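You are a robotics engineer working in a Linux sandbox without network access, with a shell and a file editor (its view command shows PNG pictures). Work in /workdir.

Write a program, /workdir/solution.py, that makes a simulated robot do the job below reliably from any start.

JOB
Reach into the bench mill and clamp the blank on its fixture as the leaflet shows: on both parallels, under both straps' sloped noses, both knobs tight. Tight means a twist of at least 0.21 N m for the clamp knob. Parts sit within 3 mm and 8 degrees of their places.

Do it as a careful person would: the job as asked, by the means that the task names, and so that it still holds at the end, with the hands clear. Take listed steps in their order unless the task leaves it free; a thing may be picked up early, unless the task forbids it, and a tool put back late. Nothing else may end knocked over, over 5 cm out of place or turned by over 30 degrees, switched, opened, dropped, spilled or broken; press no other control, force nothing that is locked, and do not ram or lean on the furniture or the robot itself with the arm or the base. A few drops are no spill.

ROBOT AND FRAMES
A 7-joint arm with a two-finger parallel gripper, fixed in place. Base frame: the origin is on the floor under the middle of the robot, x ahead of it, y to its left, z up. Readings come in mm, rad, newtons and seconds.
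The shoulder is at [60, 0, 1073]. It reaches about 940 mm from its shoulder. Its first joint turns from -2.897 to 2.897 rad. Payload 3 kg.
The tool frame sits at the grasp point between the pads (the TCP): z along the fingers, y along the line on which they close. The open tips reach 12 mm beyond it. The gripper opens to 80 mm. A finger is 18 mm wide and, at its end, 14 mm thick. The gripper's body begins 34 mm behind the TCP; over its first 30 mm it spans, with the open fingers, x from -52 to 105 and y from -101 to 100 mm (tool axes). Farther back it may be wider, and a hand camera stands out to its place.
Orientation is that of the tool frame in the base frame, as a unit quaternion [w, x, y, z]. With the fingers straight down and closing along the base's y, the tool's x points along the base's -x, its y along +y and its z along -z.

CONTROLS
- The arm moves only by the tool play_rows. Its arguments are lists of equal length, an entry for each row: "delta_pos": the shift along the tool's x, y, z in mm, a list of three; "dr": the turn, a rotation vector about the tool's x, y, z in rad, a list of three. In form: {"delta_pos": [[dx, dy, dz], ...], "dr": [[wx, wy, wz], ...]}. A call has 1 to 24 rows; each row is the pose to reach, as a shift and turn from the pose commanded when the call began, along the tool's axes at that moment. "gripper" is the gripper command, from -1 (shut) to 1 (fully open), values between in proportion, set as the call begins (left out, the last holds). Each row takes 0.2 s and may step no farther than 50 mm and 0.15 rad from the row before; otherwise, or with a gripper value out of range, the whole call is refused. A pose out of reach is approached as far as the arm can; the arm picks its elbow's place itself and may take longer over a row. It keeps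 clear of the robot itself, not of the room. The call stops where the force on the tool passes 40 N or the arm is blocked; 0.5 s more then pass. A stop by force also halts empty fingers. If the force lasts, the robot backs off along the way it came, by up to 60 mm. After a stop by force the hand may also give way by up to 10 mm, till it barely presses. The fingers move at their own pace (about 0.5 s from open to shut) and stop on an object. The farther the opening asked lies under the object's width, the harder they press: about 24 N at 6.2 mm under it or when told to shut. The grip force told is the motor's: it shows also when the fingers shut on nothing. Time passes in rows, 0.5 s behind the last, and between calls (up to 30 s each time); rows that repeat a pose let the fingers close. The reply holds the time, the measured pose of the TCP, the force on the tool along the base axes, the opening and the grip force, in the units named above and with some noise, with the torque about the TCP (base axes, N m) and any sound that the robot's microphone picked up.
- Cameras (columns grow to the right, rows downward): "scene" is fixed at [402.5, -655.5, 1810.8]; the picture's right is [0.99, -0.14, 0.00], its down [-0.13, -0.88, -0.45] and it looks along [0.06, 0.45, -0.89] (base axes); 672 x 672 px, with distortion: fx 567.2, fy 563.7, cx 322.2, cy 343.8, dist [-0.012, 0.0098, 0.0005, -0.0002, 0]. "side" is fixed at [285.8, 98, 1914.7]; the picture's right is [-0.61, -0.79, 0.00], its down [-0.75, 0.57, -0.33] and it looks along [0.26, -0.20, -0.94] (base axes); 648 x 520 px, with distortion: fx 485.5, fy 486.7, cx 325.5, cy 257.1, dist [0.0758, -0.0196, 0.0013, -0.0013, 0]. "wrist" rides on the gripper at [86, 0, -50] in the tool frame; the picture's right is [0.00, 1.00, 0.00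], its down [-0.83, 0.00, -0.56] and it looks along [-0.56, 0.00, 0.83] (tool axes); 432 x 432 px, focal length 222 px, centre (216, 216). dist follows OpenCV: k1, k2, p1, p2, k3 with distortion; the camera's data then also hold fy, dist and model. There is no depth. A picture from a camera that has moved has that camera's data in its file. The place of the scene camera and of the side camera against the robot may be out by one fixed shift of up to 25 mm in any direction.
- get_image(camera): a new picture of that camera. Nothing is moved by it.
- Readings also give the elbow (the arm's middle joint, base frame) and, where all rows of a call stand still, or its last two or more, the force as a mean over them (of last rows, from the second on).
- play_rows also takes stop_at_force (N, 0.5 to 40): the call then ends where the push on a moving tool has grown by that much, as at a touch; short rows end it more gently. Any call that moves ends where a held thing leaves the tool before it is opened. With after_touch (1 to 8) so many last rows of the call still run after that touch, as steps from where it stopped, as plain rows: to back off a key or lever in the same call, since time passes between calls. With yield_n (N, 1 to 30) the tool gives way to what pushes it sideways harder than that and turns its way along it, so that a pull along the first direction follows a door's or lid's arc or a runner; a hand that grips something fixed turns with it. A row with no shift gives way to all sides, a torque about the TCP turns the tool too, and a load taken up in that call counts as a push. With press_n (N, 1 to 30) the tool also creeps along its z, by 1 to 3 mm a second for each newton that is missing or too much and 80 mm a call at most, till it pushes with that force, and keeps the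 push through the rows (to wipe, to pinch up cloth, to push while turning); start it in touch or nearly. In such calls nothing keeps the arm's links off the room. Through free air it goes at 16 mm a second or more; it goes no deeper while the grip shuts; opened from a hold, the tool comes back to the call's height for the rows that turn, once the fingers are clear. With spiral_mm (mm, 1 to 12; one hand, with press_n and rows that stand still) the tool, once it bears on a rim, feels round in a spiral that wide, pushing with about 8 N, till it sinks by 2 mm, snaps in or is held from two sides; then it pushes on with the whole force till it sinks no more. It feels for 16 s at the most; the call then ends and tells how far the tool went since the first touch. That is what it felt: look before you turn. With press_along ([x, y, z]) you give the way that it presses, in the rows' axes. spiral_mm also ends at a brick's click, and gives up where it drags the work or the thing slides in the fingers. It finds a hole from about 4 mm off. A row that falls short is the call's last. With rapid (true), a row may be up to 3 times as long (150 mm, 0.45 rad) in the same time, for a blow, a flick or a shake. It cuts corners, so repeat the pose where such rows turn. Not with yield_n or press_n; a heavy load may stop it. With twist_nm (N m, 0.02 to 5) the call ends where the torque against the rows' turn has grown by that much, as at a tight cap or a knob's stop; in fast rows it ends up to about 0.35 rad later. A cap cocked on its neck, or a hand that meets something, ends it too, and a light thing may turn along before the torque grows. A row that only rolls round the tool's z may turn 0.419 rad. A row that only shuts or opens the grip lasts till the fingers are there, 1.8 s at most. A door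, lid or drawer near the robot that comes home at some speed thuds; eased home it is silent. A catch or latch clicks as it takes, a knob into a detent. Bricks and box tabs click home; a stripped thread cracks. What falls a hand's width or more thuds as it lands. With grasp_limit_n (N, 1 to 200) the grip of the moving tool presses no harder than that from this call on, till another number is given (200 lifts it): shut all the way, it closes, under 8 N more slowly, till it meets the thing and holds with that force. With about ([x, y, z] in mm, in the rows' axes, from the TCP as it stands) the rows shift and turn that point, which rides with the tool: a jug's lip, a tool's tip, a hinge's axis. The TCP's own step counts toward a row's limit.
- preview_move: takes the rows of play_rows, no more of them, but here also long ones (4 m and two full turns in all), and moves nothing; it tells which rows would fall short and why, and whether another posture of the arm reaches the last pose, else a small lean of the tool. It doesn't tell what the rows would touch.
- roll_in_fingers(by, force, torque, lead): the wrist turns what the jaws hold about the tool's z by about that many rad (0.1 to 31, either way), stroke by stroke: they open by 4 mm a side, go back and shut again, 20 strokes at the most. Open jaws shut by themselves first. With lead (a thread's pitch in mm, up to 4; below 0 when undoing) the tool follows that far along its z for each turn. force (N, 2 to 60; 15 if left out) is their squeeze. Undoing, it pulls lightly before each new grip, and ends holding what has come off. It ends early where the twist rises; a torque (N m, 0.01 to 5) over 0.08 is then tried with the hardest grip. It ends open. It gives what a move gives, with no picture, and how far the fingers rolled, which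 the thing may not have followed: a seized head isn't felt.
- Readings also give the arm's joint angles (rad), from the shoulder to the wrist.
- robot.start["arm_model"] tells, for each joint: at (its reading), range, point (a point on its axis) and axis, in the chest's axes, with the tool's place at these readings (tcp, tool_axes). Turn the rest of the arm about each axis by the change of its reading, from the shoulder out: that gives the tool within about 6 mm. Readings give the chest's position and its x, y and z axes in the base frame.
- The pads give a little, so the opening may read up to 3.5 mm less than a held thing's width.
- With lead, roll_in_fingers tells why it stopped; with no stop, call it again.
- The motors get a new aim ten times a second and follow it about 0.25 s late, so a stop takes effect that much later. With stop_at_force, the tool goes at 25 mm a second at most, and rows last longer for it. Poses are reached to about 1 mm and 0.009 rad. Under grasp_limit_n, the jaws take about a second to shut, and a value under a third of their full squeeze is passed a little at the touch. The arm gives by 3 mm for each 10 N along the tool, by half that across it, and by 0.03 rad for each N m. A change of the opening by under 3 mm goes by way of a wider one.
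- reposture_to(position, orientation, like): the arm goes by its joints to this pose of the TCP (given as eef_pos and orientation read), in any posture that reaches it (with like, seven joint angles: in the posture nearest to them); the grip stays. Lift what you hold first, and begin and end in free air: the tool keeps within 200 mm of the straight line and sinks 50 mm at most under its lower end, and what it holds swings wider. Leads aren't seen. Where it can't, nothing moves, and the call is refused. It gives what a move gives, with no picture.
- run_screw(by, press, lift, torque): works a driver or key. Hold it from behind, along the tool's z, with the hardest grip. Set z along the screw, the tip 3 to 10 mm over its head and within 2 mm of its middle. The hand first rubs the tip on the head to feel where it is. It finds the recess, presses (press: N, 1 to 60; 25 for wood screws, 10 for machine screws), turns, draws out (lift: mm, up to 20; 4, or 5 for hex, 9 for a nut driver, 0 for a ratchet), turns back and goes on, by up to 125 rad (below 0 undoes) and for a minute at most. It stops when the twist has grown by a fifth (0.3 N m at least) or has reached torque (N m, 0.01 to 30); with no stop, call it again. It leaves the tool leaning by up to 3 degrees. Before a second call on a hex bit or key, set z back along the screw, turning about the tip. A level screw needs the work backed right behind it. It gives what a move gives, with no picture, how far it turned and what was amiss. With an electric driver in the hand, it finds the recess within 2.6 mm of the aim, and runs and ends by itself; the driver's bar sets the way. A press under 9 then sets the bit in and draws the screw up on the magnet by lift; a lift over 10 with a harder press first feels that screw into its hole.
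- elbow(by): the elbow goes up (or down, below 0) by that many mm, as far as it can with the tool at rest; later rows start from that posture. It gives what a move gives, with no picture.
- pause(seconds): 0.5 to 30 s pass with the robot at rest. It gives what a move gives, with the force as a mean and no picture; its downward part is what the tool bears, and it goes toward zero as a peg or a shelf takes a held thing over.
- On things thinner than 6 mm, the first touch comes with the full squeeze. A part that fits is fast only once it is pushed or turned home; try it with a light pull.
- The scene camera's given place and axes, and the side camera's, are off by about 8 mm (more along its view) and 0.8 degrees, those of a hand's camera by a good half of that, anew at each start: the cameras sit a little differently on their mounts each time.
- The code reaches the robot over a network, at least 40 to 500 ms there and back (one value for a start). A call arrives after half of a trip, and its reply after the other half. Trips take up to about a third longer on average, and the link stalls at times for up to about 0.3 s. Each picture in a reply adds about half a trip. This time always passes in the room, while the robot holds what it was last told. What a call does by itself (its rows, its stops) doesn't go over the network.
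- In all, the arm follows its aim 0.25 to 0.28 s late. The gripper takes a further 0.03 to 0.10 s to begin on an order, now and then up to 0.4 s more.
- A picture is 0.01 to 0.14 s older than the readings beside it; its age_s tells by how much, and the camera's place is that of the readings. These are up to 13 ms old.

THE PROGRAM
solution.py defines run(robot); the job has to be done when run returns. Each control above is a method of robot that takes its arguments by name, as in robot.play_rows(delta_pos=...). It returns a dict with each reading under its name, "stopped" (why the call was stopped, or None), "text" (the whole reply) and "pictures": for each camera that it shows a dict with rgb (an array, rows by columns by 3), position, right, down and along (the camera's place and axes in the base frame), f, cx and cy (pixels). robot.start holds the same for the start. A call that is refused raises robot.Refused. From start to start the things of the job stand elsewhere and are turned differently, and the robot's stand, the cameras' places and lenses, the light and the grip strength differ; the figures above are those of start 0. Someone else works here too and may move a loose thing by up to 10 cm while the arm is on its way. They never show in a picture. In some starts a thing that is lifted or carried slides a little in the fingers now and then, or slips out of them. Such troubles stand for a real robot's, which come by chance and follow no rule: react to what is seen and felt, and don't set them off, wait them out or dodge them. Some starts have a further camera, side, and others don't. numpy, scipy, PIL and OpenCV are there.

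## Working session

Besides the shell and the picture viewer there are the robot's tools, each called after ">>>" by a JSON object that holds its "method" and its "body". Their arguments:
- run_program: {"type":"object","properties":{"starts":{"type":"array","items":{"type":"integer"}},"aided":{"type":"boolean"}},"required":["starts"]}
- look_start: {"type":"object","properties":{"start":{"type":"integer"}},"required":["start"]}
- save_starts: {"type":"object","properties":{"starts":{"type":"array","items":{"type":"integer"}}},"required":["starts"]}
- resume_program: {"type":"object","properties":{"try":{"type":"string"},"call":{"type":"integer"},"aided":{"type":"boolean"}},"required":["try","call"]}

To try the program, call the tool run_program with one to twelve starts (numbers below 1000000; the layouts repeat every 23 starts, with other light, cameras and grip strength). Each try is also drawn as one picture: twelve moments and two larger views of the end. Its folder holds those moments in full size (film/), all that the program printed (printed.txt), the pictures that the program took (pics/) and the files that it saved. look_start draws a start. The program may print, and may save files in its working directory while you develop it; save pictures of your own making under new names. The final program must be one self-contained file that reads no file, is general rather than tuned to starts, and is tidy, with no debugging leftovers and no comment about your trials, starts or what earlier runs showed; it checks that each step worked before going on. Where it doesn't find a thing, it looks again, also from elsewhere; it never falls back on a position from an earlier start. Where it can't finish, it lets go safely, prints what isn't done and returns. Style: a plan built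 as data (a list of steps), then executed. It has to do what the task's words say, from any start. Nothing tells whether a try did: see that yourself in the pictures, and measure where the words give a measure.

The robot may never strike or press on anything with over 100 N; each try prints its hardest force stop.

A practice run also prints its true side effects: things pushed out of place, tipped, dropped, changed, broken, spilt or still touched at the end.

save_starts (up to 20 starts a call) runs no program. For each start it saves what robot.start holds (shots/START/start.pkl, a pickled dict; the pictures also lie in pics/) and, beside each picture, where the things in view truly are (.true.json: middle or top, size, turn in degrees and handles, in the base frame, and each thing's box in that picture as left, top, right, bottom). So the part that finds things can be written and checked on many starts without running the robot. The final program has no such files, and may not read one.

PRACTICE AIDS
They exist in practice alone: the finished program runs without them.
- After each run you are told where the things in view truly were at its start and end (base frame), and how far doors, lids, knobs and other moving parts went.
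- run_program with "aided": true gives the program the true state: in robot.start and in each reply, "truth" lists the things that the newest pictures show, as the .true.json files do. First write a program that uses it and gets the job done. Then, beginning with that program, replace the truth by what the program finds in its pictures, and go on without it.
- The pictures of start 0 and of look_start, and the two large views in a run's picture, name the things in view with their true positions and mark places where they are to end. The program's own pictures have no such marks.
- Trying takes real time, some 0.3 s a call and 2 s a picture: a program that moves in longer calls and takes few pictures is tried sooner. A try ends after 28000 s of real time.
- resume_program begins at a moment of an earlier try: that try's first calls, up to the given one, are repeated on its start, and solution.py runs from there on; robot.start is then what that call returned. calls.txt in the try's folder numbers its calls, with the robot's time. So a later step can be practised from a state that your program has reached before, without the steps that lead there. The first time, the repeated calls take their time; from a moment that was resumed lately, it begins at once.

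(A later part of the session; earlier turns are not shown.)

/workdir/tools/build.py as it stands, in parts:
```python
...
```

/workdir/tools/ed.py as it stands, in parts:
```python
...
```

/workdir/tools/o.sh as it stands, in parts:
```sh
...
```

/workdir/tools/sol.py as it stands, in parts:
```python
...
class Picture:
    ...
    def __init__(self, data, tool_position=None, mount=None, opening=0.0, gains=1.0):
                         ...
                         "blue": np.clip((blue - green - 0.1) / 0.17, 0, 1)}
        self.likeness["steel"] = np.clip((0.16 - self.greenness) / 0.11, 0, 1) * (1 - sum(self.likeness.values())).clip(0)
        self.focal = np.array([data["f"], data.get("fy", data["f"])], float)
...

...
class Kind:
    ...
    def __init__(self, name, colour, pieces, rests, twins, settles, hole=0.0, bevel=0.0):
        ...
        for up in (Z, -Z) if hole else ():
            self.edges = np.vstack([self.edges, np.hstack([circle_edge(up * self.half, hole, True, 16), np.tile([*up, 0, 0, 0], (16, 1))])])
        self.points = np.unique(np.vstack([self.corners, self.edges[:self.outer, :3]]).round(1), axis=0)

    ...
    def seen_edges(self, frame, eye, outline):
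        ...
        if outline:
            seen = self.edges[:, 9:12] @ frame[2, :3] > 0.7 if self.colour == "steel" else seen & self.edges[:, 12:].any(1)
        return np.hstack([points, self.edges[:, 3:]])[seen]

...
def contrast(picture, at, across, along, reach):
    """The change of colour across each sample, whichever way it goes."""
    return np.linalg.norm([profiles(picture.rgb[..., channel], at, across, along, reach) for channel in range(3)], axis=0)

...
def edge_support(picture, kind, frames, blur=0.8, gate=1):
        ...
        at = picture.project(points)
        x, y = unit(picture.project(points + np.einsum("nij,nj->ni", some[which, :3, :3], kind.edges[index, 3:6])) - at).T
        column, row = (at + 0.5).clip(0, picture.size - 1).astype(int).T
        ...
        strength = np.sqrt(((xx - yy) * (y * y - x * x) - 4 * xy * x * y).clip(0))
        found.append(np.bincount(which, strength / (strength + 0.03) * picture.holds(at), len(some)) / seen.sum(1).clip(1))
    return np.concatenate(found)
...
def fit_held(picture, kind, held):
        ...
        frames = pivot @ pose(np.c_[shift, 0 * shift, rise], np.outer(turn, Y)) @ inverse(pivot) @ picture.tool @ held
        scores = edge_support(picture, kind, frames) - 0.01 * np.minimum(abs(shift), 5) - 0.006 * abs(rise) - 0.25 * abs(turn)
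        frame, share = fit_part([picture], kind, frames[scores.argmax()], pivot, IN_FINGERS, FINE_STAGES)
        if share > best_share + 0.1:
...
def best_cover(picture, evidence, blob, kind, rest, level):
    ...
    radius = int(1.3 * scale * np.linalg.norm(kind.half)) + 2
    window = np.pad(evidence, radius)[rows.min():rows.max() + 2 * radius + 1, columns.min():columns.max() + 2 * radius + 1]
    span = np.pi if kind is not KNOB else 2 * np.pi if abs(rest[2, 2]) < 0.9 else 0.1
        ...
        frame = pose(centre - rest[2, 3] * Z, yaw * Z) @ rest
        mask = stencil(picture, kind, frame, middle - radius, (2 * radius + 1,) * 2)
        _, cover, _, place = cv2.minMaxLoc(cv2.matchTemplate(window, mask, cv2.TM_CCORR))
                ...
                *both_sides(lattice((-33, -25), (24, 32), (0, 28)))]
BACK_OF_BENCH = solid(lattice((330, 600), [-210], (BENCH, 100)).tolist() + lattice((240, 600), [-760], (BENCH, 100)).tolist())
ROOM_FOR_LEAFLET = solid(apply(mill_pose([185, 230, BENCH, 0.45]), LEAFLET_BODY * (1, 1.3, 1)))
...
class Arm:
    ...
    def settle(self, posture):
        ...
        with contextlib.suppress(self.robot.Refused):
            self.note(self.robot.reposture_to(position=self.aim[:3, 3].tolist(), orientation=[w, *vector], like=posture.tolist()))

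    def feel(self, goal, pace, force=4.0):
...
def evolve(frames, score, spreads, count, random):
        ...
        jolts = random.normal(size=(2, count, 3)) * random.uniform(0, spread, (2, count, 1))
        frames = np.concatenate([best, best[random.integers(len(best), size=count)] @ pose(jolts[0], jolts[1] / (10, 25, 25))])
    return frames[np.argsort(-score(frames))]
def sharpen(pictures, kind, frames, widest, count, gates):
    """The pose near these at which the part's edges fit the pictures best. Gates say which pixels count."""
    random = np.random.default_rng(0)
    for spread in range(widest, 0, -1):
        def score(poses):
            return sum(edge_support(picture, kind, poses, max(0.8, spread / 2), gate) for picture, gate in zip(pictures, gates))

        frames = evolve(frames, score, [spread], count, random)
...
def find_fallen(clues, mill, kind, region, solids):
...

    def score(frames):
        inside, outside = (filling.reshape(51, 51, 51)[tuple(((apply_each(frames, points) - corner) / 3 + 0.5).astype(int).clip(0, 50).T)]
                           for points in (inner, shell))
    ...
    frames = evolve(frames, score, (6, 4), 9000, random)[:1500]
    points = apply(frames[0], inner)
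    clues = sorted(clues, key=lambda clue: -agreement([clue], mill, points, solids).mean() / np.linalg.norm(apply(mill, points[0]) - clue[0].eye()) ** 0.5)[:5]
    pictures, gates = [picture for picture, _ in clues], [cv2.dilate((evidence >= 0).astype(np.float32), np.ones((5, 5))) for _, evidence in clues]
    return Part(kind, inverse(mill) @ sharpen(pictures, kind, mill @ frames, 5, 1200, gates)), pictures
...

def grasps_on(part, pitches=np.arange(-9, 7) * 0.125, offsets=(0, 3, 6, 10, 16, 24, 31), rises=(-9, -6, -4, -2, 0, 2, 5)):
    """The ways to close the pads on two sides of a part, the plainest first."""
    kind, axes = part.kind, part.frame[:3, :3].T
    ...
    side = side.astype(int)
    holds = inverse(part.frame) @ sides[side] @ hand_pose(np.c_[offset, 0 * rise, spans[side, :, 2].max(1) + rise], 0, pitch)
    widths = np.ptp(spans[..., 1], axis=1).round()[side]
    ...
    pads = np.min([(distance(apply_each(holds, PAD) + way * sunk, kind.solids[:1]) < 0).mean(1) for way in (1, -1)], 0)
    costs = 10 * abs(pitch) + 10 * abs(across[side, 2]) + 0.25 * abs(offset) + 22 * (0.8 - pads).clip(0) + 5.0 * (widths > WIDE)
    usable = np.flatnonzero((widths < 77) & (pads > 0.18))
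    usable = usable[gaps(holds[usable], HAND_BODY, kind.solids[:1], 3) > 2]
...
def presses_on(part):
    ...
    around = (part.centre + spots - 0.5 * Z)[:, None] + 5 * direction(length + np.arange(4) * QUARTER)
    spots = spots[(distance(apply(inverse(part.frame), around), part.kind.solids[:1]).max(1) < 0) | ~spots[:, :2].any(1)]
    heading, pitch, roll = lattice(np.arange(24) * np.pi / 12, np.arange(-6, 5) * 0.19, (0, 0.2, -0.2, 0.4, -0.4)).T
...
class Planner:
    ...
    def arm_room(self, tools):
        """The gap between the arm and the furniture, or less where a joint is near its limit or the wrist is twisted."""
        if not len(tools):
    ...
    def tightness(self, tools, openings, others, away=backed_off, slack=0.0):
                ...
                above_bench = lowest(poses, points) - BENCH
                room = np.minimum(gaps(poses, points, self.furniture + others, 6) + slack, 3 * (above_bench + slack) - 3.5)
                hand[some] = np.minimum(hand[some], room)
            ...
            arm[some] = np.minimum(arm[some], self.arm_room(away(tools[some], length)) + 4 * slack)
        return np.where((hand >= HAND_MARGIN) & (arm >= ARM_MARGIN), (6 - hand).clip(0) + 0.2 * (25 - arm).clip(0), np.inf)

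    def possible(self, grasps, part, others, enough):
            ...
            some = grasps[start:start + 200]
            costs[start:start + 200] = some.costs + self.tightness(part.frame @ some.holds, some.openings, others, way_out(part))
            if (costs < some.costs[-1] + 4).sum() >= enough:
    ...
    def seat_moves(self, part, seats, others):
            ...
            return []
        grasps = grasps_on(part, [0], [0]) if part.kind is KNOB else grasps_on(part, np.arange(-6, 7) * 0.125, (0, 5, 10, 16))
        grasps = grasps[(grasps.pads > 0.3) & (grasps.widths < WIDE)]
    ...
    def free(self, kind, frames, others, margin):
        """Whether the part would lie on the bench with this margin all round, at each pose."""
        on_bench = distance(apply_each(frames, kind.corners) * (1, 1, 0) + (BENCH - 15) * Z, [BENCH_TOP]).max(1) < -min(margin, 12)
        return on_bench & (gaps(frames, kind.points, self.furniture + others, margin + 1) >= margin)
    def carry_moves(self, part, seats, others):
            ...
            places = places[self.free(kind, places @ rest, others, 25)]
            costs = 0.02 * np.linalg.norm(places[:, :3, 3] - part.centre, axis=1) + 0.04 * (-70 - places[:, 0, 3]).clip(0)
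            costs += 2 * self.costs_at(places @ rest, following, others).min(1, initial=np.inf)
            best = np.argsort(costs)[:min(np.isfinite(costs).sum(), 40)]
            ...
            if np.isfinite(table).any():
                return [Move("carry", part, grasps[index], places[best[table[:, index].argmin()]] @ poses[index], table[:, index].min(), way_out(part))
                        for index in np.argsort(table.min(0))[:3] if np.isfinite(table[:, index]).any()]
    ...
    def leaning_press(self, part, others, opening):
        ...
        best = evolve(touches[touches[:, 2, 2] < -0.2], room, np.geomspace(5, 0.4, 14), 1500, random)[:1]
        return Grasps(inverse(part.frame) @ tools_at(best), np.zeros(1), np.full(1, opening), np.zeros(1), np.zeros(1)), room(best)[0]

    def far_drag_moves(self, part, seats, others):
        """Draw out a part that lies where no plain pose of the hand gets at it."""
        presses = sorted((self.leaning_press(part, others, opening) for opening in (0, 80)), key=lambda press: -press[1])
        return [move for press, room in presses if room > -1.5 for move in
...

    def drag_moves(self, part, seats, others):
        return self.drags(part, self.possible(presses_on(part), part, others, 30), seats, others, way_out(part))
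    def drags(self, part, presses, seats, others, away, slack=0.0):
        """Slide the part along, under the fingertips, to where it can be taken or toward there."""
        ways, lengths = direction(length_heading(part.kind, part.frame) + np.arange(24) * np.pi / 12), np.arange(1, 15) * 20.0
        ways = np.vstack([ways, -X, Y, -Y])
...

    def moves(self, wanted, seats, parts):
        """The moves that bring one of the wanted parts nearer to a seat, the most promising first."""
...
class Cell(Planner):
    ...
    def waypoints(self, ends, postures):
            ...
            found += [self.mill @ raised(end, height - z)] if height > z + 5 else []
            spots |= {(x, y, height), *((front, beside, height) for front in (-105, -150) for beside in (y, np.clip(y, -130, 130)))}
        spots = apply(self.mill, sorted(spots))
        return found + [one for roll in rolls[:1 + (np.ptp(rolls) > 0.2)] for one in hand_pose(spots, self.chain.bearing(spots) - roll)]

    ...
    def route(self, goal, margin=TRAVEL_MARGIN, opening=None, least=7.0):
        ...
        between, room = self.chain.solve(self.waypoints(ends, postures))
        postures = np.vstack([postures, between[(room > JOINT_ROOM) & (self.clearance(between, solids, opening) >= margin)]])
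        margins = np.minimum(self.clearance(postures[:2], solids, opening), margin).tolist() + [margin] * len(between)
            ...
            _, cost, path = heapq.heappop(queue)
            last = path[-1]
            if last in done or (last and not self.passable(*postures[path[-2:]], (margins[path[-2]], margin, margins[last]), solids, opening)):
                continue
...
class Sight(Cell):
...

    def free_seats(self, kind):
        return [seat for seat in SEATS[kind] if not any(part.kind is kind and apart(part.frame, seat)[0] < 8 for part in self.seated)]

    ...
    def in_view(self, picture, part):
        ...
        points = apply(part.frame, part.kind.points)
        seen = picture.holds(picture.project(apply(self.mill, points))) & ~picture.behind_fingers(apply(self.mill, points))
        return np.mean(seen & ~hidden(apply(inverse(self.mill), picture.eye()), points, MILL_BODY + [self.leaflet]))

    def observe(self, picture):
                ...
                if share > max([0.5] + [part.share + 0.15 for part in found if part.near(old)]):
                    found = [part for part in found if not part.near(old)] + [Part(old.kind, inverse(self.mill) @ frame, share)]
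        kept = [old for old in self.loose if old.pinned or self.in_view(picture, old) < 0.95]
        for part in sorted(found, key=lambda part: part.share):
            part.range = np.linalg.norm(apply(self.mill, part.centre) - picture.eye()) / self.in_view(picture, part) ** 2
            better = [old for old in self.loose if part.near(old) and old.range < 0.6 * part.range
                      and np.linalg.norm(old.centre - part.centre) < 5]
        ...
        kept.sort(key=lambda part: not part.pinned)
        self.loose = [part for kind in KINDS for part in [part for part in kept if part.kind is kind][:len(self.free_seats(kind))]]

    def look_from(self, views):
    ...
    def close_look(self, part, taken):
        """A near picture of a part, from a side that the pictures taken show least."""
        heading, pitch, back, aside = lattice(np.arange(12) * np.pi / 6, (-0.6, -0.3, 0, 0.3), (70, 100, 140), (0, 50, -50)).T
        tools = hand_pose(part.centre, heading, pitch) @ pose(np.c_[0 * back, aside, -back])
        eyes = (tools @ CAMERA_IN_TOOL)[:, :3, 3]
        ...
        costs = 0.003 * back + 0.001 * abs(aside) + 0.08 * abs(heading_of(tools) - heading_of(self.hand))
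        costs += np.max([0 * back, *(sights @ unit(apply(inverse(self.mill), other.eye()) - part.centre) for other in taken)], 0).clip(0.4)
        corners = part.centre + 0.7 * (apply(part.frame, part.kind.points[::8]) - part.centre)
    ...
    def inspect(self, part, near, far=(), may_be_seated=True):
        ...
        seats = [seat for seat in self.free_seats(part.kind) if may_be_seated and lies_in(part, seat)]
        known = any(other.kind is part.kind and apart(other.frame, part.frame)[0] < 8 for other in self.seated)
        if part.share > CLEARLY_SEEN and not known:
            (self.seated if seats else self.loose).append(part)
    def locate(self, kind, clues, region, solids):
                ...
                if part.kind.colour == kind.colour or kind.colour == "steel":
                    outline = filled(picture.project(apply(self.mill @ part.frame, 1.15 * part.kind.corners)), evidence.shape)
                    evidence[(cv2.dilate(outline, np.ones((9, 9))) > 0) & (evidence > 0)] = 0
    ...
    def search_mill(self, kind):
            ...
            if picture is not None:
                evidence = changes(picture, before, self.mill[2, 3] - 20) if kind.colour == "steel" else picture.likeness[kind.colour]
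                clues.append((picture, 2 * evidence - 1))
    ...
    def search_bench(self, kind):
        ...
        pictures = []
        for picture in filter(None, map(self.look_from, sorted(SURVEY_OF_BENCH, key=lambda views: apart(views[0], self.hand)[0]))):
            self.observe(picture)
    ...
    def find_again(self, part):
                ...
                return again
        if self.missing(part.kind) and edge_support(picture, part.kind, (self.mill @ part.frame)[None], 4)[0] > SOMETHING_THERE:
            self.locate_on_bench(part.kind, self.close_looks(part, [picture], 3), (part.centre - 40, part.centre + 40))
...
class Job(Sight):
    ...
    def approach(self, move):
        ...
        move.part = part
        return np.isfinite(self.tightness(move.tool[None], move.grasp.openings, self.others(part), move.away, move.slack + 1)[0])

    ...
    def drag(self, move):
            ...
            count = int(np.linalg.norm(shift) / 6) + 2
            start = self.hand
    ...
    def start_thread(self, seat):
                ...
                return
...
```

```bash
cd /workdir; cp tools/sol.py /tmp/sol_before_wrap.py; cat > /tmp/e.py <<'E'
from ed import *
sub('i_job','''            start = self.hand
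            arm.press(arm.aim @ about(Z, np.linspace''','''            arm.press(arm.aim @ about(Z, np.linspace''')
sub('i_job','self.go(raised(start, 20))','self.go(raised(self.hand, 15))')
def line(f,start,new):
    p=f'/workdir/src/{f}.py'; ls=open(p).read().split('\n')
    hit=[i for i,l in enumerate(ls) if l.strip().startswith(start) and len(l)>120]
    assert len(hit)==1,(f,start,hit)
    i=hit[0]; ind=ls[i][:len(ls[i])-len(ls[i].lstrip())]
    ls[i]='\n'.join(ind+l if l else l for l in new.split('\n')); open(p,'w').write('\n'.join(ls))
line('b_camera','self.likeness["steel"]','''unpainted = (1 - sum(self.likeness.values())).clip(0)
self.likeness["steel"] = np.clip((0.16 - self.greenness) / 0.11, 0, 1) * unpainted''')
line('d_parts','self.edges = np.vstack','''rim = np.hstack([circle_edge(up * self.half, hole, True, 16), np.tile([*up, 0, 0, 0], (16, 1))])
self.edges = np.vstack([self.edges, rim])''')
line('d_parts','seen = self.edges','''on_top = self.edges[:, 9:12] @ frame[2, :3] > 0.7
seen = on_top if self.colour == "steel" else seen & self.edges[:, 12:].any(1)''')
line('d_parts','return np.linalg.norm([prof','''slopes = [profiles(picture.rgb[..., channel], at, across, along, reach) for channel in range(3)]
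return np.linalg.norm(slopes, axis=0)''')
line('d_parts','x, y = unit','''ways = np.einsum("nij,nj->ni", some[which, :3, :3], kind.edges[index, 3:6])
x, y = unit(picture.project(points + ways) - at).T''')
line('d_parts','found.append(np.bincount','''votes = strength / (strength + 0.03) * picture.holds(at)
found.append(np.bincount(which, votes, len(some)) / seen.sum(1).clip(1))''')
line('d_parts','scores = edge_support','''scores = edge_support(picture, kind, frames)
scores -= 0.01 * np.minimum(abs(shift), 5) + 0.006 * abs(rise) + 0.25 * abs(turn)''')
line('d_parts','window = np.pad','''size = 2 * radius + 1
window = np.pad(evidence, radius)[rows.min():rows.max() + size, columns.min():columns.max() + size]''')
sub('d_parts','middle - radius, (2 * radius + 1,) * 2)','middle - radius, (size, size))')
line('e_arm','BACK_OF_BENCH','''BACK_OF_BENCH = solid(np.vstack([lattice((330, 600), [-210], (BENCH, 100)), lattice((240, 600), [-760], (BENCH, 100))]))''')
line('e_arm','self.note(self.robot.reposture_to','''self.note(self.robot.reposture_to(position=self.aim[:3, 3].tolist(), orientation=[w, *vector],
                                  like=posture.tolist()))''')
line('e_fallen','frames = np.concatenate([best','''jolted = best[random.integers(len(best), size=count)] @ pose(jolts[0], jolts[1] / (10, 25, 25))
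frames = np.concatenate([best, jolted])''')
line('e_fallen','return sum(edge_support','''return sum(edge_support(picture, kind, poses, max(0.8, spread / 2), gate)
           for picture, gate in zip(pictures, gates))''')
between('e_fallen','    def score(frames):\n        inside, outside','    random = np.random.default_rng(0)\n    weights','''    def filling_at(frames, points):
        cells = ((apply_each(frames, points) - corner) / 3 + 0.5).astype(int).clip(0, 50)
        return filling.reshape(51, 51, 51)[tuple(cells.T)]

    def score(frames):
        return filling_at(frames, inner).mean(0) - 0.4 * filling_at(frames, shell).clip(0).mean(0)

    def worth(clue):
        points = apply(frames[0], inner)
        nearness = np.linalg.norm(apply(mill, points[0]) - clue[0].eye()) ** -0.5
        return agreement([clue], mill, points, solids).mean() * nearness

''')
sub('e_fallen','''    points = apply(frames[0], inner)
    clues = sorted''','''    clues = sorted''')
line('e_fallen','clues = sorted','''pictures, evidences = zip(*sorted(clues, key=worth, reverse=True)[:5])''')
line('e_fallen','pictures, gates =','''gates = [cv2.dilate((evidence >= 0).astype(np.float32), np.ones((5, 5))) for evidence in evidences]''')
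line('f_plan','def grasps_on','''def grasps_on(part, pitches=np.arange(-9, 7) * 0.125, offsets=(0, 3, 6, 10, 16, 24, 31),
              rises=(-9, -6, -4, -2, 0, 2, 5)):''')
line('f_plan','holds = inverse(part.frame) @ sides','''places = np.c_[offset, 0 * rise, spans[side, :, 2].max(1) + rise]
holds = inverse(part.frame) @ sides[side] @ hand_pose(places, 0, pitch)''')
line('f_plan','costs = 10 * abs(pitch)','''costs = 10 * abs(pitch) + 10 * abs(across[side, 2]) + 0.25 * abs(offset)
costs += 22 * (0.8 - pads).clip(0) + 5.0 * (widths > WIDE)''')
line('f_plan','spots = spots[(distance','''backed = distance(apply(inverse(part.frame), around), part.kind.solids[:1]).max(1) < 0
spots = spots[backed | ~spots[:, :2].any(1)]''')
line('f_plan','"""The gap between','''"""The gap between the arm and the furniture; less where a joint is near its limit or the wrist twisted."""''')
line('f_plan','room = np.minimum(gaps(poses','''room = gaps(poses, points, self.furniture + others, 6) + slack
room = np.minimum(room, 3 * (above_bench + slack) - 3.5)''')
line('f_plan','return np.where((hand','''costs = (6 - hand).clip(0) + 0.2 * (25 - arm).clip(0)
return np.where((hand >= HAND_MARGIN) & (arm >= ARM_MARGIN), costs, np.inf)''')
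line('f_plan','costs[start:start + 200]','''tightness = self.tightness(part.frame @ some.holds, some.openings, others, way_out(part))
costs[start:start + 200] = some.costs + tightness''')
line('f_plan','grasps = grasps_on(part, [0], [0]) if','''pitches, offsets = ([0], [0]) if part.kind is KNOB else (np.arange(-6, 7) * 0.125, (0, 5, 10, 16))
grasps = grasps_on(part, pitches, offsets)''')
line('f_plan','on_bench = distance','''footprints = apply_each(frames, kind.corners) * (1, 1, 0) + (BENCH - 15) * Z
on_bench = distance(footprints, [BENCH_TOP]).max(1) < -min(margin, 12)''')
line('f_plan','costs = 0.02 * np.linalg','''costs = 0.02 * np.linalg.norm(places[:, :3, 3] - part.centre, axis=1)
costs += 0.04 * (-70 - places[:, 0, 3]).clip(0)''')
line('f_plan','return [Move("carry"','''goals = places[best[table.argmin(0)]] @ poses
return [Move("carry", part, grasps[index], goals[index], table[:, index].min(), way_out(part))''')
line('f_plan','return Grasps(inverse(part.frame) @ tools_at','''holds = inverse(part.frame) @ tools_at(best)
return Grasps(holds, np.zeros(1), np.full(1, opening), np.zeros(1), np.zeros(1)), room(best)[0]''')
between('f_plan','        presses = sorted((self.leaning_press','    def drag_moves','''        presses = [self.leaning_press(part, others, opening) for opening in (0, 80)]
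        away = raised if part.in_mill else along_wall
        return [move for press, room in sorted(presses, key=lambda press: -press[1]) if room > -1.5
                for move in self.drags(part, press, seats, others, away, max(HAND_MARGIN + 0.3 - room, 0))]

''')
between('f_plan','        ways, lengths = direction(','    def moves(self','''        heading = length_heading(part.kind, part.frame)
        ways = np.vstack([direction(heading + np.arange(24) * np.pi / 12), -X, Y, -Y])
        margin = min(gaps(part.frame, part.kind.points, self.furniture + others, 8)[0] - 1, 7)
        sideways = np.linalg.norm(np.cross(ways, direction(heading)), axis=1) ** 2
        tipping = sideways * (10 if part.kind is PARALLEL and part.upright else 0)
        trial = self.next_grasps(part.kind, part.frame, seats)
        costs, moves = np.tile(presses.costs, (len(ways), 1)) + tipping[:, None], []
        for length in np.arange(1, 15) * 20.0:
            goals, effort = pose(length * ways) @ part.frame, 40 + 0.06 * length
            going = np.isfinite(costs).any(1) & self.free(part.kind, goals, others, margin)
            going &= self.free(part.kind, pose(-10 * ways) @ goals, others, margin)
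            costs[~going] = np.inf
            if not going.any() or (moves and min(move.cost for move in moves) < effort + presses.costs[0]):
                break
            there = self.costs_at(goals[going], presses, others, away, slack) + tipping[going, None]
            costs[going] = np.maximum(costs[going], there)
            going = np.flatnonzero(np.isfinite(costs).any(1))
            after = self.costs_at(goals[going], trial, others).min(1, initial=np.inf)
            remote = np.linalg.norm(abs(goals[going, :2, 3] + 110 * X[:2]) - (0, 350), axis=1)
            after += 0.15 * (-130 - goals[going, 0, 3]).clip(0)
            for way, rest in zip(going, np.minimum(after, 30 + 0.3 * remote)):
                press, cost = presses[costs[way].argmin()], effort + costs[way].min() + rest
                moves.append(Move("drag", part, press, goals[way], cost, away, slack))
        return sorted(moves, key=lambda move: move.cost)[:6]

''')
line('g_cell','spots |= ','''spots |= {(x, y, height), *itertools.product((-105, -150), (y, np.clip(y, -130, 130)), [height])}''')
line('g_cell','return found + [one','''for roll in rolls[:1 + (np.ptp(rolls) > 0.2)]:
    found.extend(hand_pose(spots, self.chain.bearing(spots) - roll))
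return found''')
line('g_cell','postures = np.vstack([postures, between','''between = between[(room > JOINT_ROOM) & (self.clearance(between, solids, opening) >= margin)]
postures = np.vstack([postures, between])''')
line('g_cell','tolls = ','''outward, upward = (-105 - places[2:, 0]).clip(0), (places[2:, 2] - 90).clip(0)
tolls = np.r_[0, 0, 25 + 2 * outward + 0.8 * upward * bool(len(self.load))]''')
sub('g_cell','''            last = path[-1]
''','''            before, last = ([0] + path)[-2:]
            needed = margins[before], margin, margins[last]
''')
line('g_cell','if last in done or','''if last in done or (last and not self.passable(postures[before], postures[last], needed, solids, opening)):''')
line('h_sight','return [seat for seat in SEATS','''return [seat for seat in SEATS[kind] if not self.taken(kind, seat)]''')
sub('h_sight','''    def free_seats(self, kind):''','''    def taken(self, kind, place):
        return any(part.kind is kind and apart(part.frame, place)[0] < 8 for part in self.seated)

    def free_seats(self, kind):''')
sub('h_sight','''        known = any(other.kind is part.kind and apart(other.frame, part.frame)[0] < 8 for other in self.seated)
        if part.share > CLEARLY_SEEN and not known:''','''        if part.share > CLEARLY_SEEN and not self.taken(part.kind, part.frame):''')
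line('h_sight','seen = picture.holds','''seen = picture.holds(picture.project(apply(self.mill, points)))
seen &= ~picture.behind_fingers(apply(self.mill, points))''')
line('h_sight','found = [part for part in found if not part.near(old)] +','''found = [part for part in found if not part.near(old)]
found.append(Part(old.kind, inverse(self.mill) @ frame, share))''')
line('h_sight','part.range =','''part.range = np.linalg.norm(apply(self.mill, part.centre) - picture.eye())
part.range /= self.in_view(picture, part) ** 2''')
line('h_sight','self.loose = [part for kind','''self.loose = [part for kind in KINDS
              for part in [part for part in kept if part.kind is kind][:len(self.free_seats(kind))]]''')
line('h_sight','heading, pitch, back, aside','''heading, pitch, back, aside = lattice(np.arange(12) * np.pi / 6, (-0.6, -0.3, 0, 0.3), (70, 100, 140),
                                      (0, 50, -50)).T''')
line('h_sight','costs += np.max([0 * back','''earlier = [unit(apply(inverse(self.mill), picture.eye()) - part.centre) for picture in taken]
costs += np.max([0 * back, *(sights @ sight for sight in earlier)], 0).clip(0.4)''')
line('h_sight','outline = filled','''corners = apply(self.mill @ part.frame, 1.15 * part.kind.corners)
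outline = filled(picture.project(corners), evidence.shape)''')
line('h_sight','evidence = changes','''evidence = picture.likeness[kind.colour]
if kind.colour == "steel":
    evidence = changes(picture, before, self.mill[2, 3] - 20)''')
line('h_sight','for picture in filter(None, map(self.look_from, sorted','''places = sorted(SURVEY_OF_BENCH, key=lambda views: apart(views[0], self.hand)[0])
for picture in filter(None, map(self.look_from, places)):''')
line('h_sight','if self.missing(part.kind) and edge_support','''support = edge_support(picture, part.kind, (self.mill @ part.frame)[None], 4)[0]
if self.missing(part.kind) and support > SOMETHING_THERE:''')
line('i_job','return np.isfinite(self.tightness','''costs = self.tightness(move.tool[None], move.grasp.openings, self.others(part), move.away, move.slack + 1)
return np.isfinite(costs[0])''')
line('i_job','raise Trouble(f"no {kind.name}','''raise Trouble(f"a {kind.name} cannot be {'reached' if self.lying(kind) else 'found'}")''')
E
PYTHONPATH=$PYTHONPATH:tools python3 /tmp/e.py; python3 tools/build.py; grep -n -E '.{121,}' src/*.py | sed -E 's/^src\///'; python3 - <<'E'
import ast,re,collections
s=open('/workdir/tools/sol.py').read(); t=ast.parse(s)
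names=collections.Counter(re.findall(r'[A-Za-z_]\w*',s))
defs=set()
for n in ast.walk(t):
    if isinstance(n,(ast.FunctionDef,ast.ClassDef)): defs.add(n.name)
    if isinstance(n,ast.Name) and isinstance(n.ctx,ast.Store): defs.add(n.id)
    if isinstance(n,ast.Attribute) and isinstance(n.ctx,ast.Store): defs.add(n.attr)
    if isinstance(n,ast.alias): defs.add(n.asname or n.name)
print('unused:',[d for d in defs if names[d]==1])
for f in ast.walk(t):
    if isinstance(f,ast.FunctionDef):
        st={n.id for n in ast.walk(f) if isinstance(n,ast.Name) and isinstance(n.ctx,ast.Store)}|{a.arg for a in f.args.args}
        ld={n.id for n in ast.walk(f) if isinstance(n,ast.Name) and isinstance(n.ctx,ast.Load)}
        u=st-ld-{'_','self'}
        if u: print(f.name,u)
print(len(s.splitlines()))
E
```

```text
unused: ['__getitem__', '__len__', 'run']
2008
```

```bash
cd /workdir; cat >> tools/logwrap.py <<'E'
def describe(frame):
    return f"{frame[:3, 3].round(1)} {np.degrees(turn_of(frame)).round(1)}"
def _wrap(owner, name, after):
    f = getattr(owner, name)
    def g(*a, **k):
        r = f(*a, **k); after(r, *a, **k); return r
    setattr(owner, name, g)
_attempt = Job.attempt
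def _att(self, move):
    print(move.way, move.part.kind.name, move.part.centre.round(), move.goal[:3, 3].round(), round(move.cost), "w", move.grasp.widths, "t", self.arm.reply["t"])
    try: _attempt(self, move)
    except Lost:
        print("   LOST", move.part.kind.name, "at", self.hand[:3, 3].round()); raise
Job.attempt = _att
_wrap(Job, 'find_again', lambda r, s, p: print("   not there") if r is None else print("   refined", describe(inverse(p.frame) @ r.frame), round(r.share, 2)))
_wrap(Job, 'take', lambda r, s, m: print("   gripped", r, s.arm.opening, s.arm.reply["grasp_force"]))
_wrap(Job, 'lower', lambda r, s, goal, *a: print("   lowered", describe(inverse(goal) @ s.hand @ s.held), s.arm.reply["wrist_force"]))
_wrap(Job, 'start_thread', lambda r, s, seat: print("   started", s.hand[:3, 3].round(1)))
_pin = pin_down
def pin_down(pictures, mill, part):
    r = _pin(pictures, mill, part); print("   seen", describe(inverse(part.frame) @ r.frame), round(r.share, 2))
    if not any(lies_in(r, s) for s in SEATS[r.kind]): print("   NOT SEATED", describe(r.frame))
    return r
_ff = find_fallen
def find_fallen(*a):
    r = _ff(*a); print("   rough", None if r[0] is None else describe(r[0].frame)); return r
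E
grep -q "def describe" tools/db.py || cat >> tools/db.py <<'E'
def describe(frame):
    return f"{frame[:3, 3].round(1)} {np.degrees(turn_of(frame)).round(1)}"
E
python3 tools/build.py tools/logwrap.py; cat tools/seq.sh; cd tools; export OMP_NUM_THREADS=1 OPENBLAS_NUM_THREADS=1; timeout 500 python3 t_sim.py "range(23)" | sed -E 's/\[([cd])[^]]*\]/\1/g' | cut -c1-150; head -20 t_fall.py
```

```text
#!/bin/bash
for f in /workdir/runs/$1*/out.txt; do echo -n "$(basename $(dirname $f) | cut -d_ -f2): "; awk '/^(seat|carry|drag) /{printf " %s%s", substr($1,1,1), toupper(substr($2,1,1))} /LOST/{printf "!L"} /NOT SEATED/{printf "!N"} /not there/{printf "?"} /spiral \[/{printf "~"} /given up/{printf "!G"} /^   rough/{printf "(r)"} /REFUSED/{printf "!R"} /thud|crack/{printf "!T"} /rose to the torque/{printf "+"} /^stopped/{printf " STOP"}' $f; echo; done
0: cp7 dp6 db1 s9 ds9 ck7 ck7 14s
1: cp9 dp9 b6 s15 ds10 k7 ck7 10s
2: p6 dp6 b1 s14 ds9 k7 ck7 7s
3: p5 dp8 b7 s21 ds9 k7 ck7 8s
4: cp6 cp5 cb1 s8 s21 k7 k7 5s
5: p7 cp6 db0 s10 s12 k7 ck7 6s
6: p10 p22 cb4 s11 cs11 k7 k9 5s
7: cp5 dp6 db1 s11 ds14 k7 ck7 10s
8: dp5 ddddddc!!parallel [[-160.0, 320.0]] b2 s8 cs6 k7 ck7 33s
9: p6 dp6 b8 cs8 ds12 k7 k7 6s
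10: p6 cp5 b1 s9 s19 k7 k7 3s
11: p6 dp10 db1 s11 ds9 k7 ck7 15s
12: dp6 dp5 db2 cs10 ds10 ck7 ck7 19s
13: p10 p13 b0 s10 s14 k7 dk7 6s
14: p14 dp6 db1 s8 cs7 ck7 ck7 12s
15: cp5 dp6 b1 ds9 ds9 k7 ck7 20s
16: cp5 dcp13 cb5 ds8 ds9 k7 ck7 25s
17: cp5 cp6 b0 s9 s20 k7 ck7 9s
18: p9 cp6 b1 s8 s25 k7 ck8 5s
19: p6 cp6 b0 s11 ds10 ck7 ck7 10s
20: cp5 dp5 b1 s12 s20 k7 ck7 8s
21: p8 p9 db1 s9 ds10 ck7 ck7 11s
22: p22 dp6 b10 s9 ds10 k11 ck7 8s
from t_drop import *
import time
def clues_of(c):
    k=c['kind']; out=[]
    for p,b in zip(c['new'],c['ref']):
        e=changes(p,b,c['mill'][2,3]-20) if k.colour=='steel' else p.likeness[k.colour]
        out.append((p,2*e-1))
    return out
def err(c,F):
    return (F[:3,3]-c['truth'][1]).round(1),round(np.degrees(np.arccos(abs(F[2,2]) if c['kind'].colour=='steel' else F[2,2]))),c['truth'][3],round((np.degrees(np.arctan2(F[1,0],F[0,0]))-c['truth'][2]+90)%180-90)
def one(n):
    c=case(n); t=time.time(); k=c['kind']
    r=find_fallen(clues_of(c),c['mill'],k,((-140,-194,-48),(220,195,90)),MILL_BODY[:2]+MILL_BODY[4:6]+FIXTURE_BODY[:2])
    if r[0] is None: return f'{n} none',None
    P,pics=r; s=f'{n} {k.name} '
    pics=c['close']+pics[:2]
    P=pin_down(pics,c['mill'],P); F=c['mill']@P.frame
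    s+=f' | {P.share:.2f} {err(c,P.frame)} {time.time()-t:.0f}s'
    pickle.dump((KINDS.index(k),P.frame),open(f'/tmp/found{n}.pkl','wb'))
    p=pics[0]; im=big(p,1.5); draw_part(im,p,k,F,1.5); u=(1.5*p.project(F[:3,3])).clip(0,640).astype(int)
```

>>> {"method": "run_program", "body": {"starts": [123,124,125,126,127,128,129,130,131,132,133,134], "aided": true}}

```text
start 123: the program ran to its end; ended at 563 s after 212 calls; force stops 1, the hardest at 40 N; side effects: none; picture: runs/032_start123/film.png
truly, at the start (base frame, mm): short blank middle [769.0, 176.0, 751.0], turned 41.0 degrees; short parallel middle [531.0, 98.0, 752.0], turned -146.0 degrees; clamp strap middle [373.0, -220.0, 747.0], turned -161.0 degrees; short parallel middle [840.0, -26.0, 752.0], turned 141.0 degrees; clamp strap middle [319.0, -429.0, 747.0], turned 40.0 degrees; clamp knob middle [316.0, -272.0, 752.0], turned -139.0 degrees; clamp knob middle [310.0, -90.0, 752.0], turned 17.0 degrees
truly, at the end (base frame, mm): short blank middle [766.0, 185.0, 751.0], turned 35.0 degrees; short parallel middle [592.0, -97.0, 845.0], turned 45.0 degrees; clamp strap middle [373.0, -220.0, 747.0], turned -161.0 degrees; short parallel middle [832.0, -11.0, 751.0], turned 149.0 degrees; clamp strap middle [319.0, -429.0, 747.0], turned 40.0 degrees; clamp knob middle [316.0, -272.0, 752.0], turned -139.0 degrees; clamp knob middle [310.0, -90.0, 752.0], turned 17.0 degrees
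stopped: a parallel cannot be reached; not done: both parallels in their pockets; the blank on the parallels; both straps on their studs, noses on the

start 124: the program ran to its end; ended at 978 s after 354 calls; force stops 0; side effects: none; picture: runs/032_start124/film.png
truly, at the start (base frame, mm): short blank middle [193.0, 843.0, 751.0], turned 58.0 degrees; short parallel middle [390.0, 751.0, 752.0], turned 37.0 degrees; clamp strap middle [740.0, 273.0, 747.0], turned 64.0 degrees; short parallel middle [259.0, 751.0, 752.0], turned -145.0 degrees; clamp strap middle [366.0, 419.0, 747.0], turned 137.0 degrees; clamp knob middle [644.0, 189.0, 752.0], turned 11.0 degrees; clamp knob middle [719.0, 201.0, 752.0], turned -40.0 degrees
truly, at the end (base frame, mm): short blank middle [509.0, 508.0, 868.0], turned 134.0 degrees; short parallel middle [497.0, 498.0, 845.0], turned -45.0 degrees; clamp strap middle [466.0, 553.0, 886.0], turned 135.0 degrees; short parallel middle [521.0, 522.0, 845.0], turned 135.0 degrees; clamp strap middle [552.0, 466.0, 886.0], turned -45.0 degrees; clamp knob middle [465.0, 553.0, 905.0], turned -168.0 degrees; clamp knob middle [553.0, 465.0, 905.0], turned -168.0 degrees
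done: the hand clear

start 125: the program ran to its end; ended at 805 s after 346 calls; force stops 0; side effects: none; picture: runs/032_start125/film.png
truly, at the start (base frame, mm): short blank middle [-10.0, 787.0, 751.0], turned -12.0 degrees; short parallel middle [-90.0, 675.0, 752.0], turned 14.0 degrees; clamp strap middle [530.0, 274.0, 747.0], turned 120.0 degrees; short parallel middle [89.0, 677.0, 752.0], turned 99.0 degrees; clamp strap middle [682.0, 285.0, 747.0], turned 56.0 degrees; clamp knob middle [471.0, 101.0, 752.0], turned 146.0 degrees; clamp knob middle [451.0, 247.0, 752.0], turned 116.0 degrees
truly, at the end (base frame, mm): short blank middle [297.0, 510.0, 868.0], turned -45.0 degrees; short parallel middle [309.0, 522.0, 845.0], turned -45.0 degrees; clamp strap middle [341.0, 465.0, 886.0], turned -45.0 degrees; short parallel middle [284.0, 497.0, 845.0], turned 135.0 degrees; clamp strap middle [253.0, 554.0, 886.0], turned 135.0 degrees; clamp knob middle [253.0, 553.0, 905.0], turned 52.0 degrees; clamp knob middle [341.0, 465.0, 905.0], turned -13.0 degrees
done: the hand clear

start 126: the program ran to its end; ended at 880 s after 356 calls; force stops 0; side effects: none; picture: runs/032_start126/film.png
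truly, at the start (base frame, mm): short blank middle [938.0, -43.0, 751.0], turned -81.0 degrees; short parallel middle [850.0, 4.0, 752.0], turned 6.0 degrees; clamp strap middle [358.0, -365.0, 747.0], turned -61.0 degrees; short parallel middle [877.0, -174.0, 752.0], turned -52.0 degrees; clamp strap middle [305.0, -557.0, 747.0], turned -171.0 degrees; clamp knob middle [423.0, -474.0, 752.0], turned -18.0 degrees; clamp knob middle [535.0, -558.0, 752.0], turned -142.0 degrees
truly, at the end (base frame, mm): short blank middle [651.0, -297.0, 868.0], turned -135.0 degrees; short parallel middle [663.0, -309.0, 845.0], turned 45.0 degrees; clamp strap middle [606.0, -340.0, 886.0], turned -134.0 degrees; short parallel middle [639.0, -285.0, 845.0], turned -135.0 degrees; clamp strap middle [694.0, -254.0, 886.0], turned 45.0 degrees; clamp knob middle [694.0, -253.0, 905.0], turned -147.0 degrees; clamp knob middle [607.0, -341.0, 905.0], turned 24.0 degrees
done: the hand clear

start 127: the program ran to its end; ended at 1057 s after 400 calls; force stops 0; side effects: none; picture: runs/032_start127/film.png
truly, at the start (base frame, mm): short blank middle [500.0, 731.0, 751.0], turned -12.0 degrees; short parallel middle [560.0, 570.0, 752.0], turned -26.0 degrees; clamp strap middle [496.0, 38.0, 747.0], turned -17.0 degrees; short parallel middle [622.0, 564.0, 752.0], turned -93.0 degrees; clamp strap middle [439.0, 130.0, 747.0], turned 40.0 degrees; clamp knob middle [573.0, 34.0, 752.0], turned 29.0 degrees; clamp knob middle [716.0, -28.0, 752.0], turned -70.0 degrees
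truly, at the end (base frame, mm): short blank middle [621.0, 301.0, 868.0], turned 90.0 degrees; short parallel middle [637.0, 300.0, 845.0], turned -91.0 degrees; clamp strap middle [620.0, 238.0, 886.0], turned -90.0 degrees; short parallel middle [603.0, 300.0, 845.0], turned -90.0 degrees; clamp strap middle [620.0, 362.0, 886.0], turned 90.0 degrees; clamp knob middle [620.0, 362.0, 905.0], turned -93.0 degrees; clamp knob middle [620.0, 238.0, 905.0], turned 138.0 degrees
done: the hand clear

start 128: the program ran to its end; ended at 960 s after 358 calls; force stops 0; side effects: none; picture: runs/032_start128/film.png
truly, at the start (base frame, mm): short blank middle [135.0, 709.0, 751.0], turned 133.0 degrees; short parallel middle [169.0, 806.0, 752.0], turned -153.0 degrees; clamp strap middle [852.0, 215.0, 747.0], turned -125.0 degrees; short parallel middle [268.0, 702.0, 752.0], turned -24.0 degrees; clamp strap middle [681.0, 177.0, 747.0], turned -75.0 degrees; clamp knob middle [695.0, 446.0, 753.0], turned -37.0 degrees; clamp knob middle [652.0, 266.0, 752.0], turned 32.0 degrees
truly, at the end (base frame, mm): short blank middle [474.0, 544.0, 868.0], turned 135.0 degrees; short parallel middle [486.0, 557.0, 845.0], turned 135.0 degrees; clamp strap middle [518.0, 501.0, 886.0], turned -45.0 degrees; short parallel middle [462.0, 532.0, 845.0], turned -46.0 degrees; clamp strap middle [430.0, 588.0, 886.0], turned 135.0 degrees; clamp knob middle [518.0, 501.0, 905.0], turned -20.0 degrees; clamp knob middle [430.0, 588.0, 905.0], turned 177.0 degrees
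done: the hand clear

start 129: the program ran to its end; ended at 851 s after 381 calls; force stops 0; side effects: none; picture: runs/032_start129/film.png
truly, at the start (base frame, mm): short blank middle [553.0, 396.0, 751.0], turned 4.0 degrees; short parallel middle [416.0, 351.0, 752.0], turned -103.0 degrees; clamp strap middle [470.0, -211.0, 747.0], turned 46.0 degrees; short parallel middle [703.0, 349.0, 752.0], turned -93.0 degrees; clamp strap middle [542.0, -155.0, 747.0], turned -68.0 degrees; clamp knob middle [738.0, -154.0, 752.0], turned 29.0 degrees; clamp knob middle [668.0, -250.0, 752.0], turned -7.0 degrees
truly, at the end (base frame, mm): short blank middle [620.0, 100.0, 868.0], turned 90.0 degrees; short parallel middle [637.0, 100.0, 845.0], turned 90.0 degrees; clamp strap middle [621.0, 162.0, 886.0], turned 90.0 degrees; short parallel middle [603.0, 99.0, 845.0], turned -90.0 degrees; clamp strap middle [620.0, 38.0, 886.0], turned -90.0 degrees; clamp knob middle [620.0, 38.0, 905.0], turned -140.0 degrees; clamp knob middle [620.0, 162.0, 905.0], turned -133.0 degrees
done: the hand clear

start 130: the program ran to its end; ended at 1104 s after 440 calls; force stops 0; side effects: none; picture: runs/032_start130/film.png
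truly, at the start (base frame, mm): short blank middle [112.0, 748.0, 751.0], turned -171.0 degrees; short parallel middle [325.0, 747.0, 752.0], turned -68.0 degrees; clamp strap middle [516.0, 200.0, 747.0], turned 17.0 degrees; short parallel middle [167.0, 595.0, 752.0], turned 93.0 degrees; clamp strap middle [661.0, 305.0, 747.0], turned 0.0 degrees; clamp knob middle [547.0, 268.0, 752.0], turned 161.0 degrees; clamp knob middle [741.0, 232.0, 752.0], turned 66.0 degrees
truly, at the end (base frame, mm): short blank middle [438.0, 509.0, 868.0], turned -45.0 degrees; short parallel middle [426.0, 498.0, 845.0], turned 135.0 degrees; clamp strap middle [395.0, 552.0, 886.0], turned 135.0 degrees; short parallel middle [451.0, 521.0, 845.0], turned 135.0 degrees; clamp strap middle [482.0, 465.0, 886.0], turned -44.0 degrees; clamp knob middle [482.0, 465.0, 905.0], turned -19.0 degrees; clamp knob middle [395.0, 553.0, 905.0], turned -100.0 degrees
done: the hand clear

start 131: the program ran to its end; ended at 1019 s after 422 calls; force stops 1, the hardest at 40 N; side effects: none; picture: runs/032_start131/film.png
truly, at the start (base frame, mm): short blank middle [866.0, 278.0, 751.0], turned -107.0 degrees; short parallel middle [626.0, 128.0, 752.0], turned 47.0 degrees; clamp strap middle [350.0, -169.0, 747.0], turned 102.0 degrees; short parallel middle [784.0, 94.0, 752.0], turned 130.0 degrees; clamp strap middle [464.0, -276.0, 747.0], turned -37.0 degrees; clamp knob middle [419.0, -374.0, 752.0], turned -169.0 degrees; clamp knob middle [619.0, -397.0, 752.0], turned 173.0 degrees
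truly, at the end (base frame, mm): short blank middle [650.0, -85.0, 868.0], turned -135.0 degrees; short parallel middle [663.0, -97.0, 845.0], turned 45.0 degrees; clamp strap middle [695.0, -41.0, 886.0], turned 45.0 degrees; short parallel middle [638.0, -73.0, 845.0], turned -135.0 degrees; clamp strap middle [606.0, -129.0, 886.0], turned -136.0 degrees; clamp knob middle [694.0, -41.0, 905.0], turned 39.0 degrees; clamp knob middle [607.0, -129.0, 905.0], turned 33.0 degrees
done: the hand clear

start 132: the program ran to its end; ended at 860 s after 356 calls; force stops 0; side effects: none; picture: runs/032_start132/film.png
truly, at the start (base frame, mm): short blank middle [163.0, 720.0, 751.0], turned 163.0 degrees; short parallel middle [306.0, 719.0, 752.0], turned -94.0 degrees; clamp strap middle [843.0, 142.0, 747.0], turned 13.0 degrees; short parallel middle [241.0, 560.0, 752.0], turned -123.0 degrees; clamp strap middle [659.0, 245.0, 747.0], turned 83.0 degrees; clamp knob middle [896.0, 302.0, 752.0], turned -122.0 degrees; clamp knob middle [713.0, 120.0, 752.0], turned 75.0 degrees
truly, at the end (base frame, mm): short blank middle [509.0, 509.0, 868.0], turned 135.0 degrees; short parallel middle [522.0, 521.0, 845.0], turned -45.0 degrees; clamp strap middle [466.0, 553.0, 886.0], turned 135.0 degrees; short parallel middle [498.0, 497.0, 845.0], turned -45.0 degrees; clamp strap middle [552.0, 466.0, 886.0], turned -44.0 degrees; clamp knob middle [553.0, 465.0, 905.0], turned -154.0 degrees; clamp knob middle [465.0, 553.0, 905.0], turned -103.0 degrees
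done: the hand clear

start 133: the program ran to its end; ended at 765 s after 325 calls; force stops 0; side effects: none; picture: runs/032_start133/film.png
truly, at the start (base frame, mm): short blank middle [593.0, 572.0, 751.0], turned -9.0 degrees; short parallel middle [625.0, 484.0, 752.0], turned -23.0 degrees; clamp strap middle [625.0, -310.0, 747.0], turned 50.0 degrees; short parallel middle [433.0, 479.0, 752.0], turned 112.0 degrees; clamp strap middle [778.0, -101.0, 747.0], turned 54.0 degrees; clamp knob middle [642.0, -51.0, 752.0], turned -87.0 degrees; clamp knob middle [469.0, -111.0, 752.0], turned -2.0 degrees
truly, at the end (base frame, mm): short blank middle [620.0, 200.0, 868.0], turned -90.0 degrees; short parallel middle [603.0, 201.0, 845.0], turned -90.0 degrees; clamp strap middle [619.0, 262.0, 886.0], turned 90.0 degrees; short parallel middle [637.0, 200.0, 845.0], turned 90.0 degrees; clamp strap middle [621.0, 139.0, 886.0], turned -90.0 degrees; clamp knob middle [620.0, 138.0, 905.0], turned 92.0 degrees; clamp knob middle [620.0, 262.0, 905.0], turned -145.0 degrees
done: the hand clear

start 134: the program ran to its end; ended at 1006 s after 466 calls; force stops 0; side effects: none; picture: runs/032_start134/film.png
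truly, at the start (base frame, mm): short blank middle [16.0, 775.0, 751.0], turned -63.0 degrees; short parallel middle [60.0, 678.0, 752.0], turned -138.0 degrees; clamp strap middle [405.0, 202.0, 747.0], turned 34.0 degrees; short parallel middle [-115.0, 708.0, 752.0], turned -109.0 degrees; clamp strap middle [525.0, 266.0, 747.0], turned -176.0 degrees; clamp knob middle [322.0, 234.0, 752.0], turned 30.0 degrees; clamp knob middle [643.0, 418.0, 752.0], turned 20.0 degrees
truly, at the end (base frame, mm): short blank middle [297.0, 509.0, 868.0], turned -45.0 degrees; short parallel middle [285.0, 496.0, 845.0], turned -45.0 degrees; clamp strap middle [341.0, 465.0, 886.0], turned -45.0 degrees; short parallel middle [309.0, 521.0, 845.0], turned -45.0 degrees; clamp strap middle [254.0, 552.0, 886.0], turned 135.0 degrees; clamp knob middle [253.0, 553.0, 905.0], turned -63.0 degrees; clamp knob middle [341.0, 465.0, 905.0], turned -134.0 degrees
done: the hand clear
```

```bash
cd /workdir; tools/seq.sh 032 | cut -c1-200; tools/o.sh 032_start123 1 70 160; grep -n -B4 -A3 "40 N" runs/032_start131/out.txt | cut -c1-160
```

```text
start123:  dP sP dP!G dP dP dP(r)? dP(r)? dP(r)? dP(r)? dP(r)? STOP
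start124:  sP dP dP sP sB cS? cS sS dS sS sK+ sK+
start125:  sP cP!L cP sP sB!L sB sS? sS sS sK+ sK+
start126:  sP dP sP dB sB sS dS sS sK+ cK sK+
start127:  dP sP!T!L sP dP sP dB sB!L sB cS sS dS sS sK+ cK sK+
start128:  sP sP!N sP sB sS sS sS sK+ dK cK? cK sK+
start129:  sP dP sP dB sB sS sS cS sS cK sK+ cK sK+
start130:  cP sP dP dP dP dP cP cP? sP sB sB dS sS dS sS sK+ cK sK+
start131:  cP sP dP cP sP cB sB dS cS sS dS sS sK+ cK sK+
start132:  cP sP cP sP sB sS sS sK+ cK sK+
start133:  sP cP sP sB sS sS sK+ cK sK+
start134:  sP cP sP!L cP cP sP sB!T!L(r)!N sB sS dS sS cK cK sK+ cK sK+
fixture at [580.2 -85.  840.4], turned -45.0 degrees, from 7 views
drag parallel [-164.   95.  -88.] [-164.  275.  -88.] 68 w 0.0 t 55.3
   refined [0.3 1.  0. ] [ 0.   0.  -0.9] 0.74
seat parallel [-165.  244.  -88.] [17.  0.  5.] 16 w 12.0 t 86.4
   refined [-0.2 -0.4 -0. ] [ 0.  -0.  -0.5] 0.61
   gripped True 11.6 34.9
   lowered [-0.9  0.3  7.9] [-0.   0.   0.1] [0.8, 0.2, -0.1]
   #64 play_rows stopped in row 3: it sank and bears again, or is held from two sides ['the tool went since the first touch: [-3.6, -1.7, -4.7]']
   lowered [-1.1 -0.1 -0.3] [0.1 0.4 0.2] [-0.5, 0.5, -0.1]
   seen [-0.3  0.1 -0.4] [2.8 0.7 0.4] 0.62
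drag parallel [141. 226. -88.] [101. 232. -88.] 147 w 0.0 t 151.4
   refined [-1.   0.4  0. ] [-0.   0.  -0.2] 0.62
   #87 play_rows stopped in row 2: the force on the tool passed its limit at 40 N (the readings are from after the stop) 
a move with a parallel was given up: the arm was stopped (stopped in row 2: the force on the tool passed its limit at 40 N (the readings are from after the stop
drag parallel [142. 226. -88.] [ 83. 235. -88.] 145 w 0.0 t 195.1
   refined [-0.   0.1 -0. ] [ 0. -0. -0.] 0.62
drag parallel [143. 226. -88.] [103. 232. -88.] 148 w 0.0 t 242.9
   refined [ 0.1 -0.2  0. ] [-0.   0.   0.9] 0.59
drag parallel [128. 232. -94.] [ 94. 253. -94.] 143 w 0.0 t 298.4
   rough [125.3 230.5 -89.4] [125.   15.    7.5]
   not there
drag parallel [129. 233. -94.] [ 77. 263. -94.] 137 w 0.0 t 341.6
   rough [124.3 232.8 -88.1] [-49.6 -22.8  19.2]
   not there
drag parallel [129. 232. -94.] [ 77. 263. -94.] 139 w 0.0 t 383.7
   rough [124.9 230.8 -89.2] [   9.8  -76.4 -148.8]
   not there
drag parallel [128. 232. -94.] [111. 242. -94.] 148 w 0.0 t 426.3
   rough [123.8 238.2 -83.1] [ -12.5  -98.7 -148.6]
   not there
drag parallel [128. 233. -94.] [111. 243. -94.] 149 w 0.0 t 470.6
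   rough [127.1 226.6 -88.1] [-19.7 138.6 -95.2]
   not there
stopped: a parallel cannot be reached; not done: both parallels in their pockets; the blank on the parallels; both straps on their studs, noses on the blank; bo
40-   gripped True 23.7 39.1
41-   lowered [0.7 0.9 0. ] [ 0.2 -0.1 -0. ] [0.2, -0.1, -0.3]
42-seat strap [ -79. -319.  -93.] [ 0. 62. 46.] 10 w 24.0 t 421.8
43-   refined [ 1.2  0.1 -0. ] [-0.   0.   0.7] 0.85
44:   #214 play_rows stopped in row 10: the force on the tool passed its limit at 40 N (the readings are from after the stop) 
45-   gripped True 23.9 39.1
46-   lowered [-0.2  0.   0.7] [ 0.2 -0.3  0.1] [-1.2, 0.2, -0.8]
47-   seen [-0.1 -0.1  1.1] [ 0.6  0.4 -0.1] 0.72
--
69-   #314 roll_in_fingers  ['fingers rolled: 2.88', 'strokes: 2']
70-   #317 roll_in_fingers  ['fingers rolled: 2.88', 'strokes: 2']
71-   #320 roll_in_fingers  ['fingers rolled: 2.88', 'strokes: 2']
72-   #323 roll_in_fingers the twist at the wrist rose to the torque asked for ['fingers rolled: 2.182', 'strokes: 3']
73:a knob bears a twist of 0.40 N m
74-   seen [-0.2  0.3  1.2] [ 0.1 -0.5 -5.3] 0.77
75-carry knob [ 197. -243.  -87.] [  80. -400.  -87.] 24 w 32.0 t 771.6
76-   refined [4.1 1.  0. ] [ 0.  -0.  -2.4] 0.59
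```

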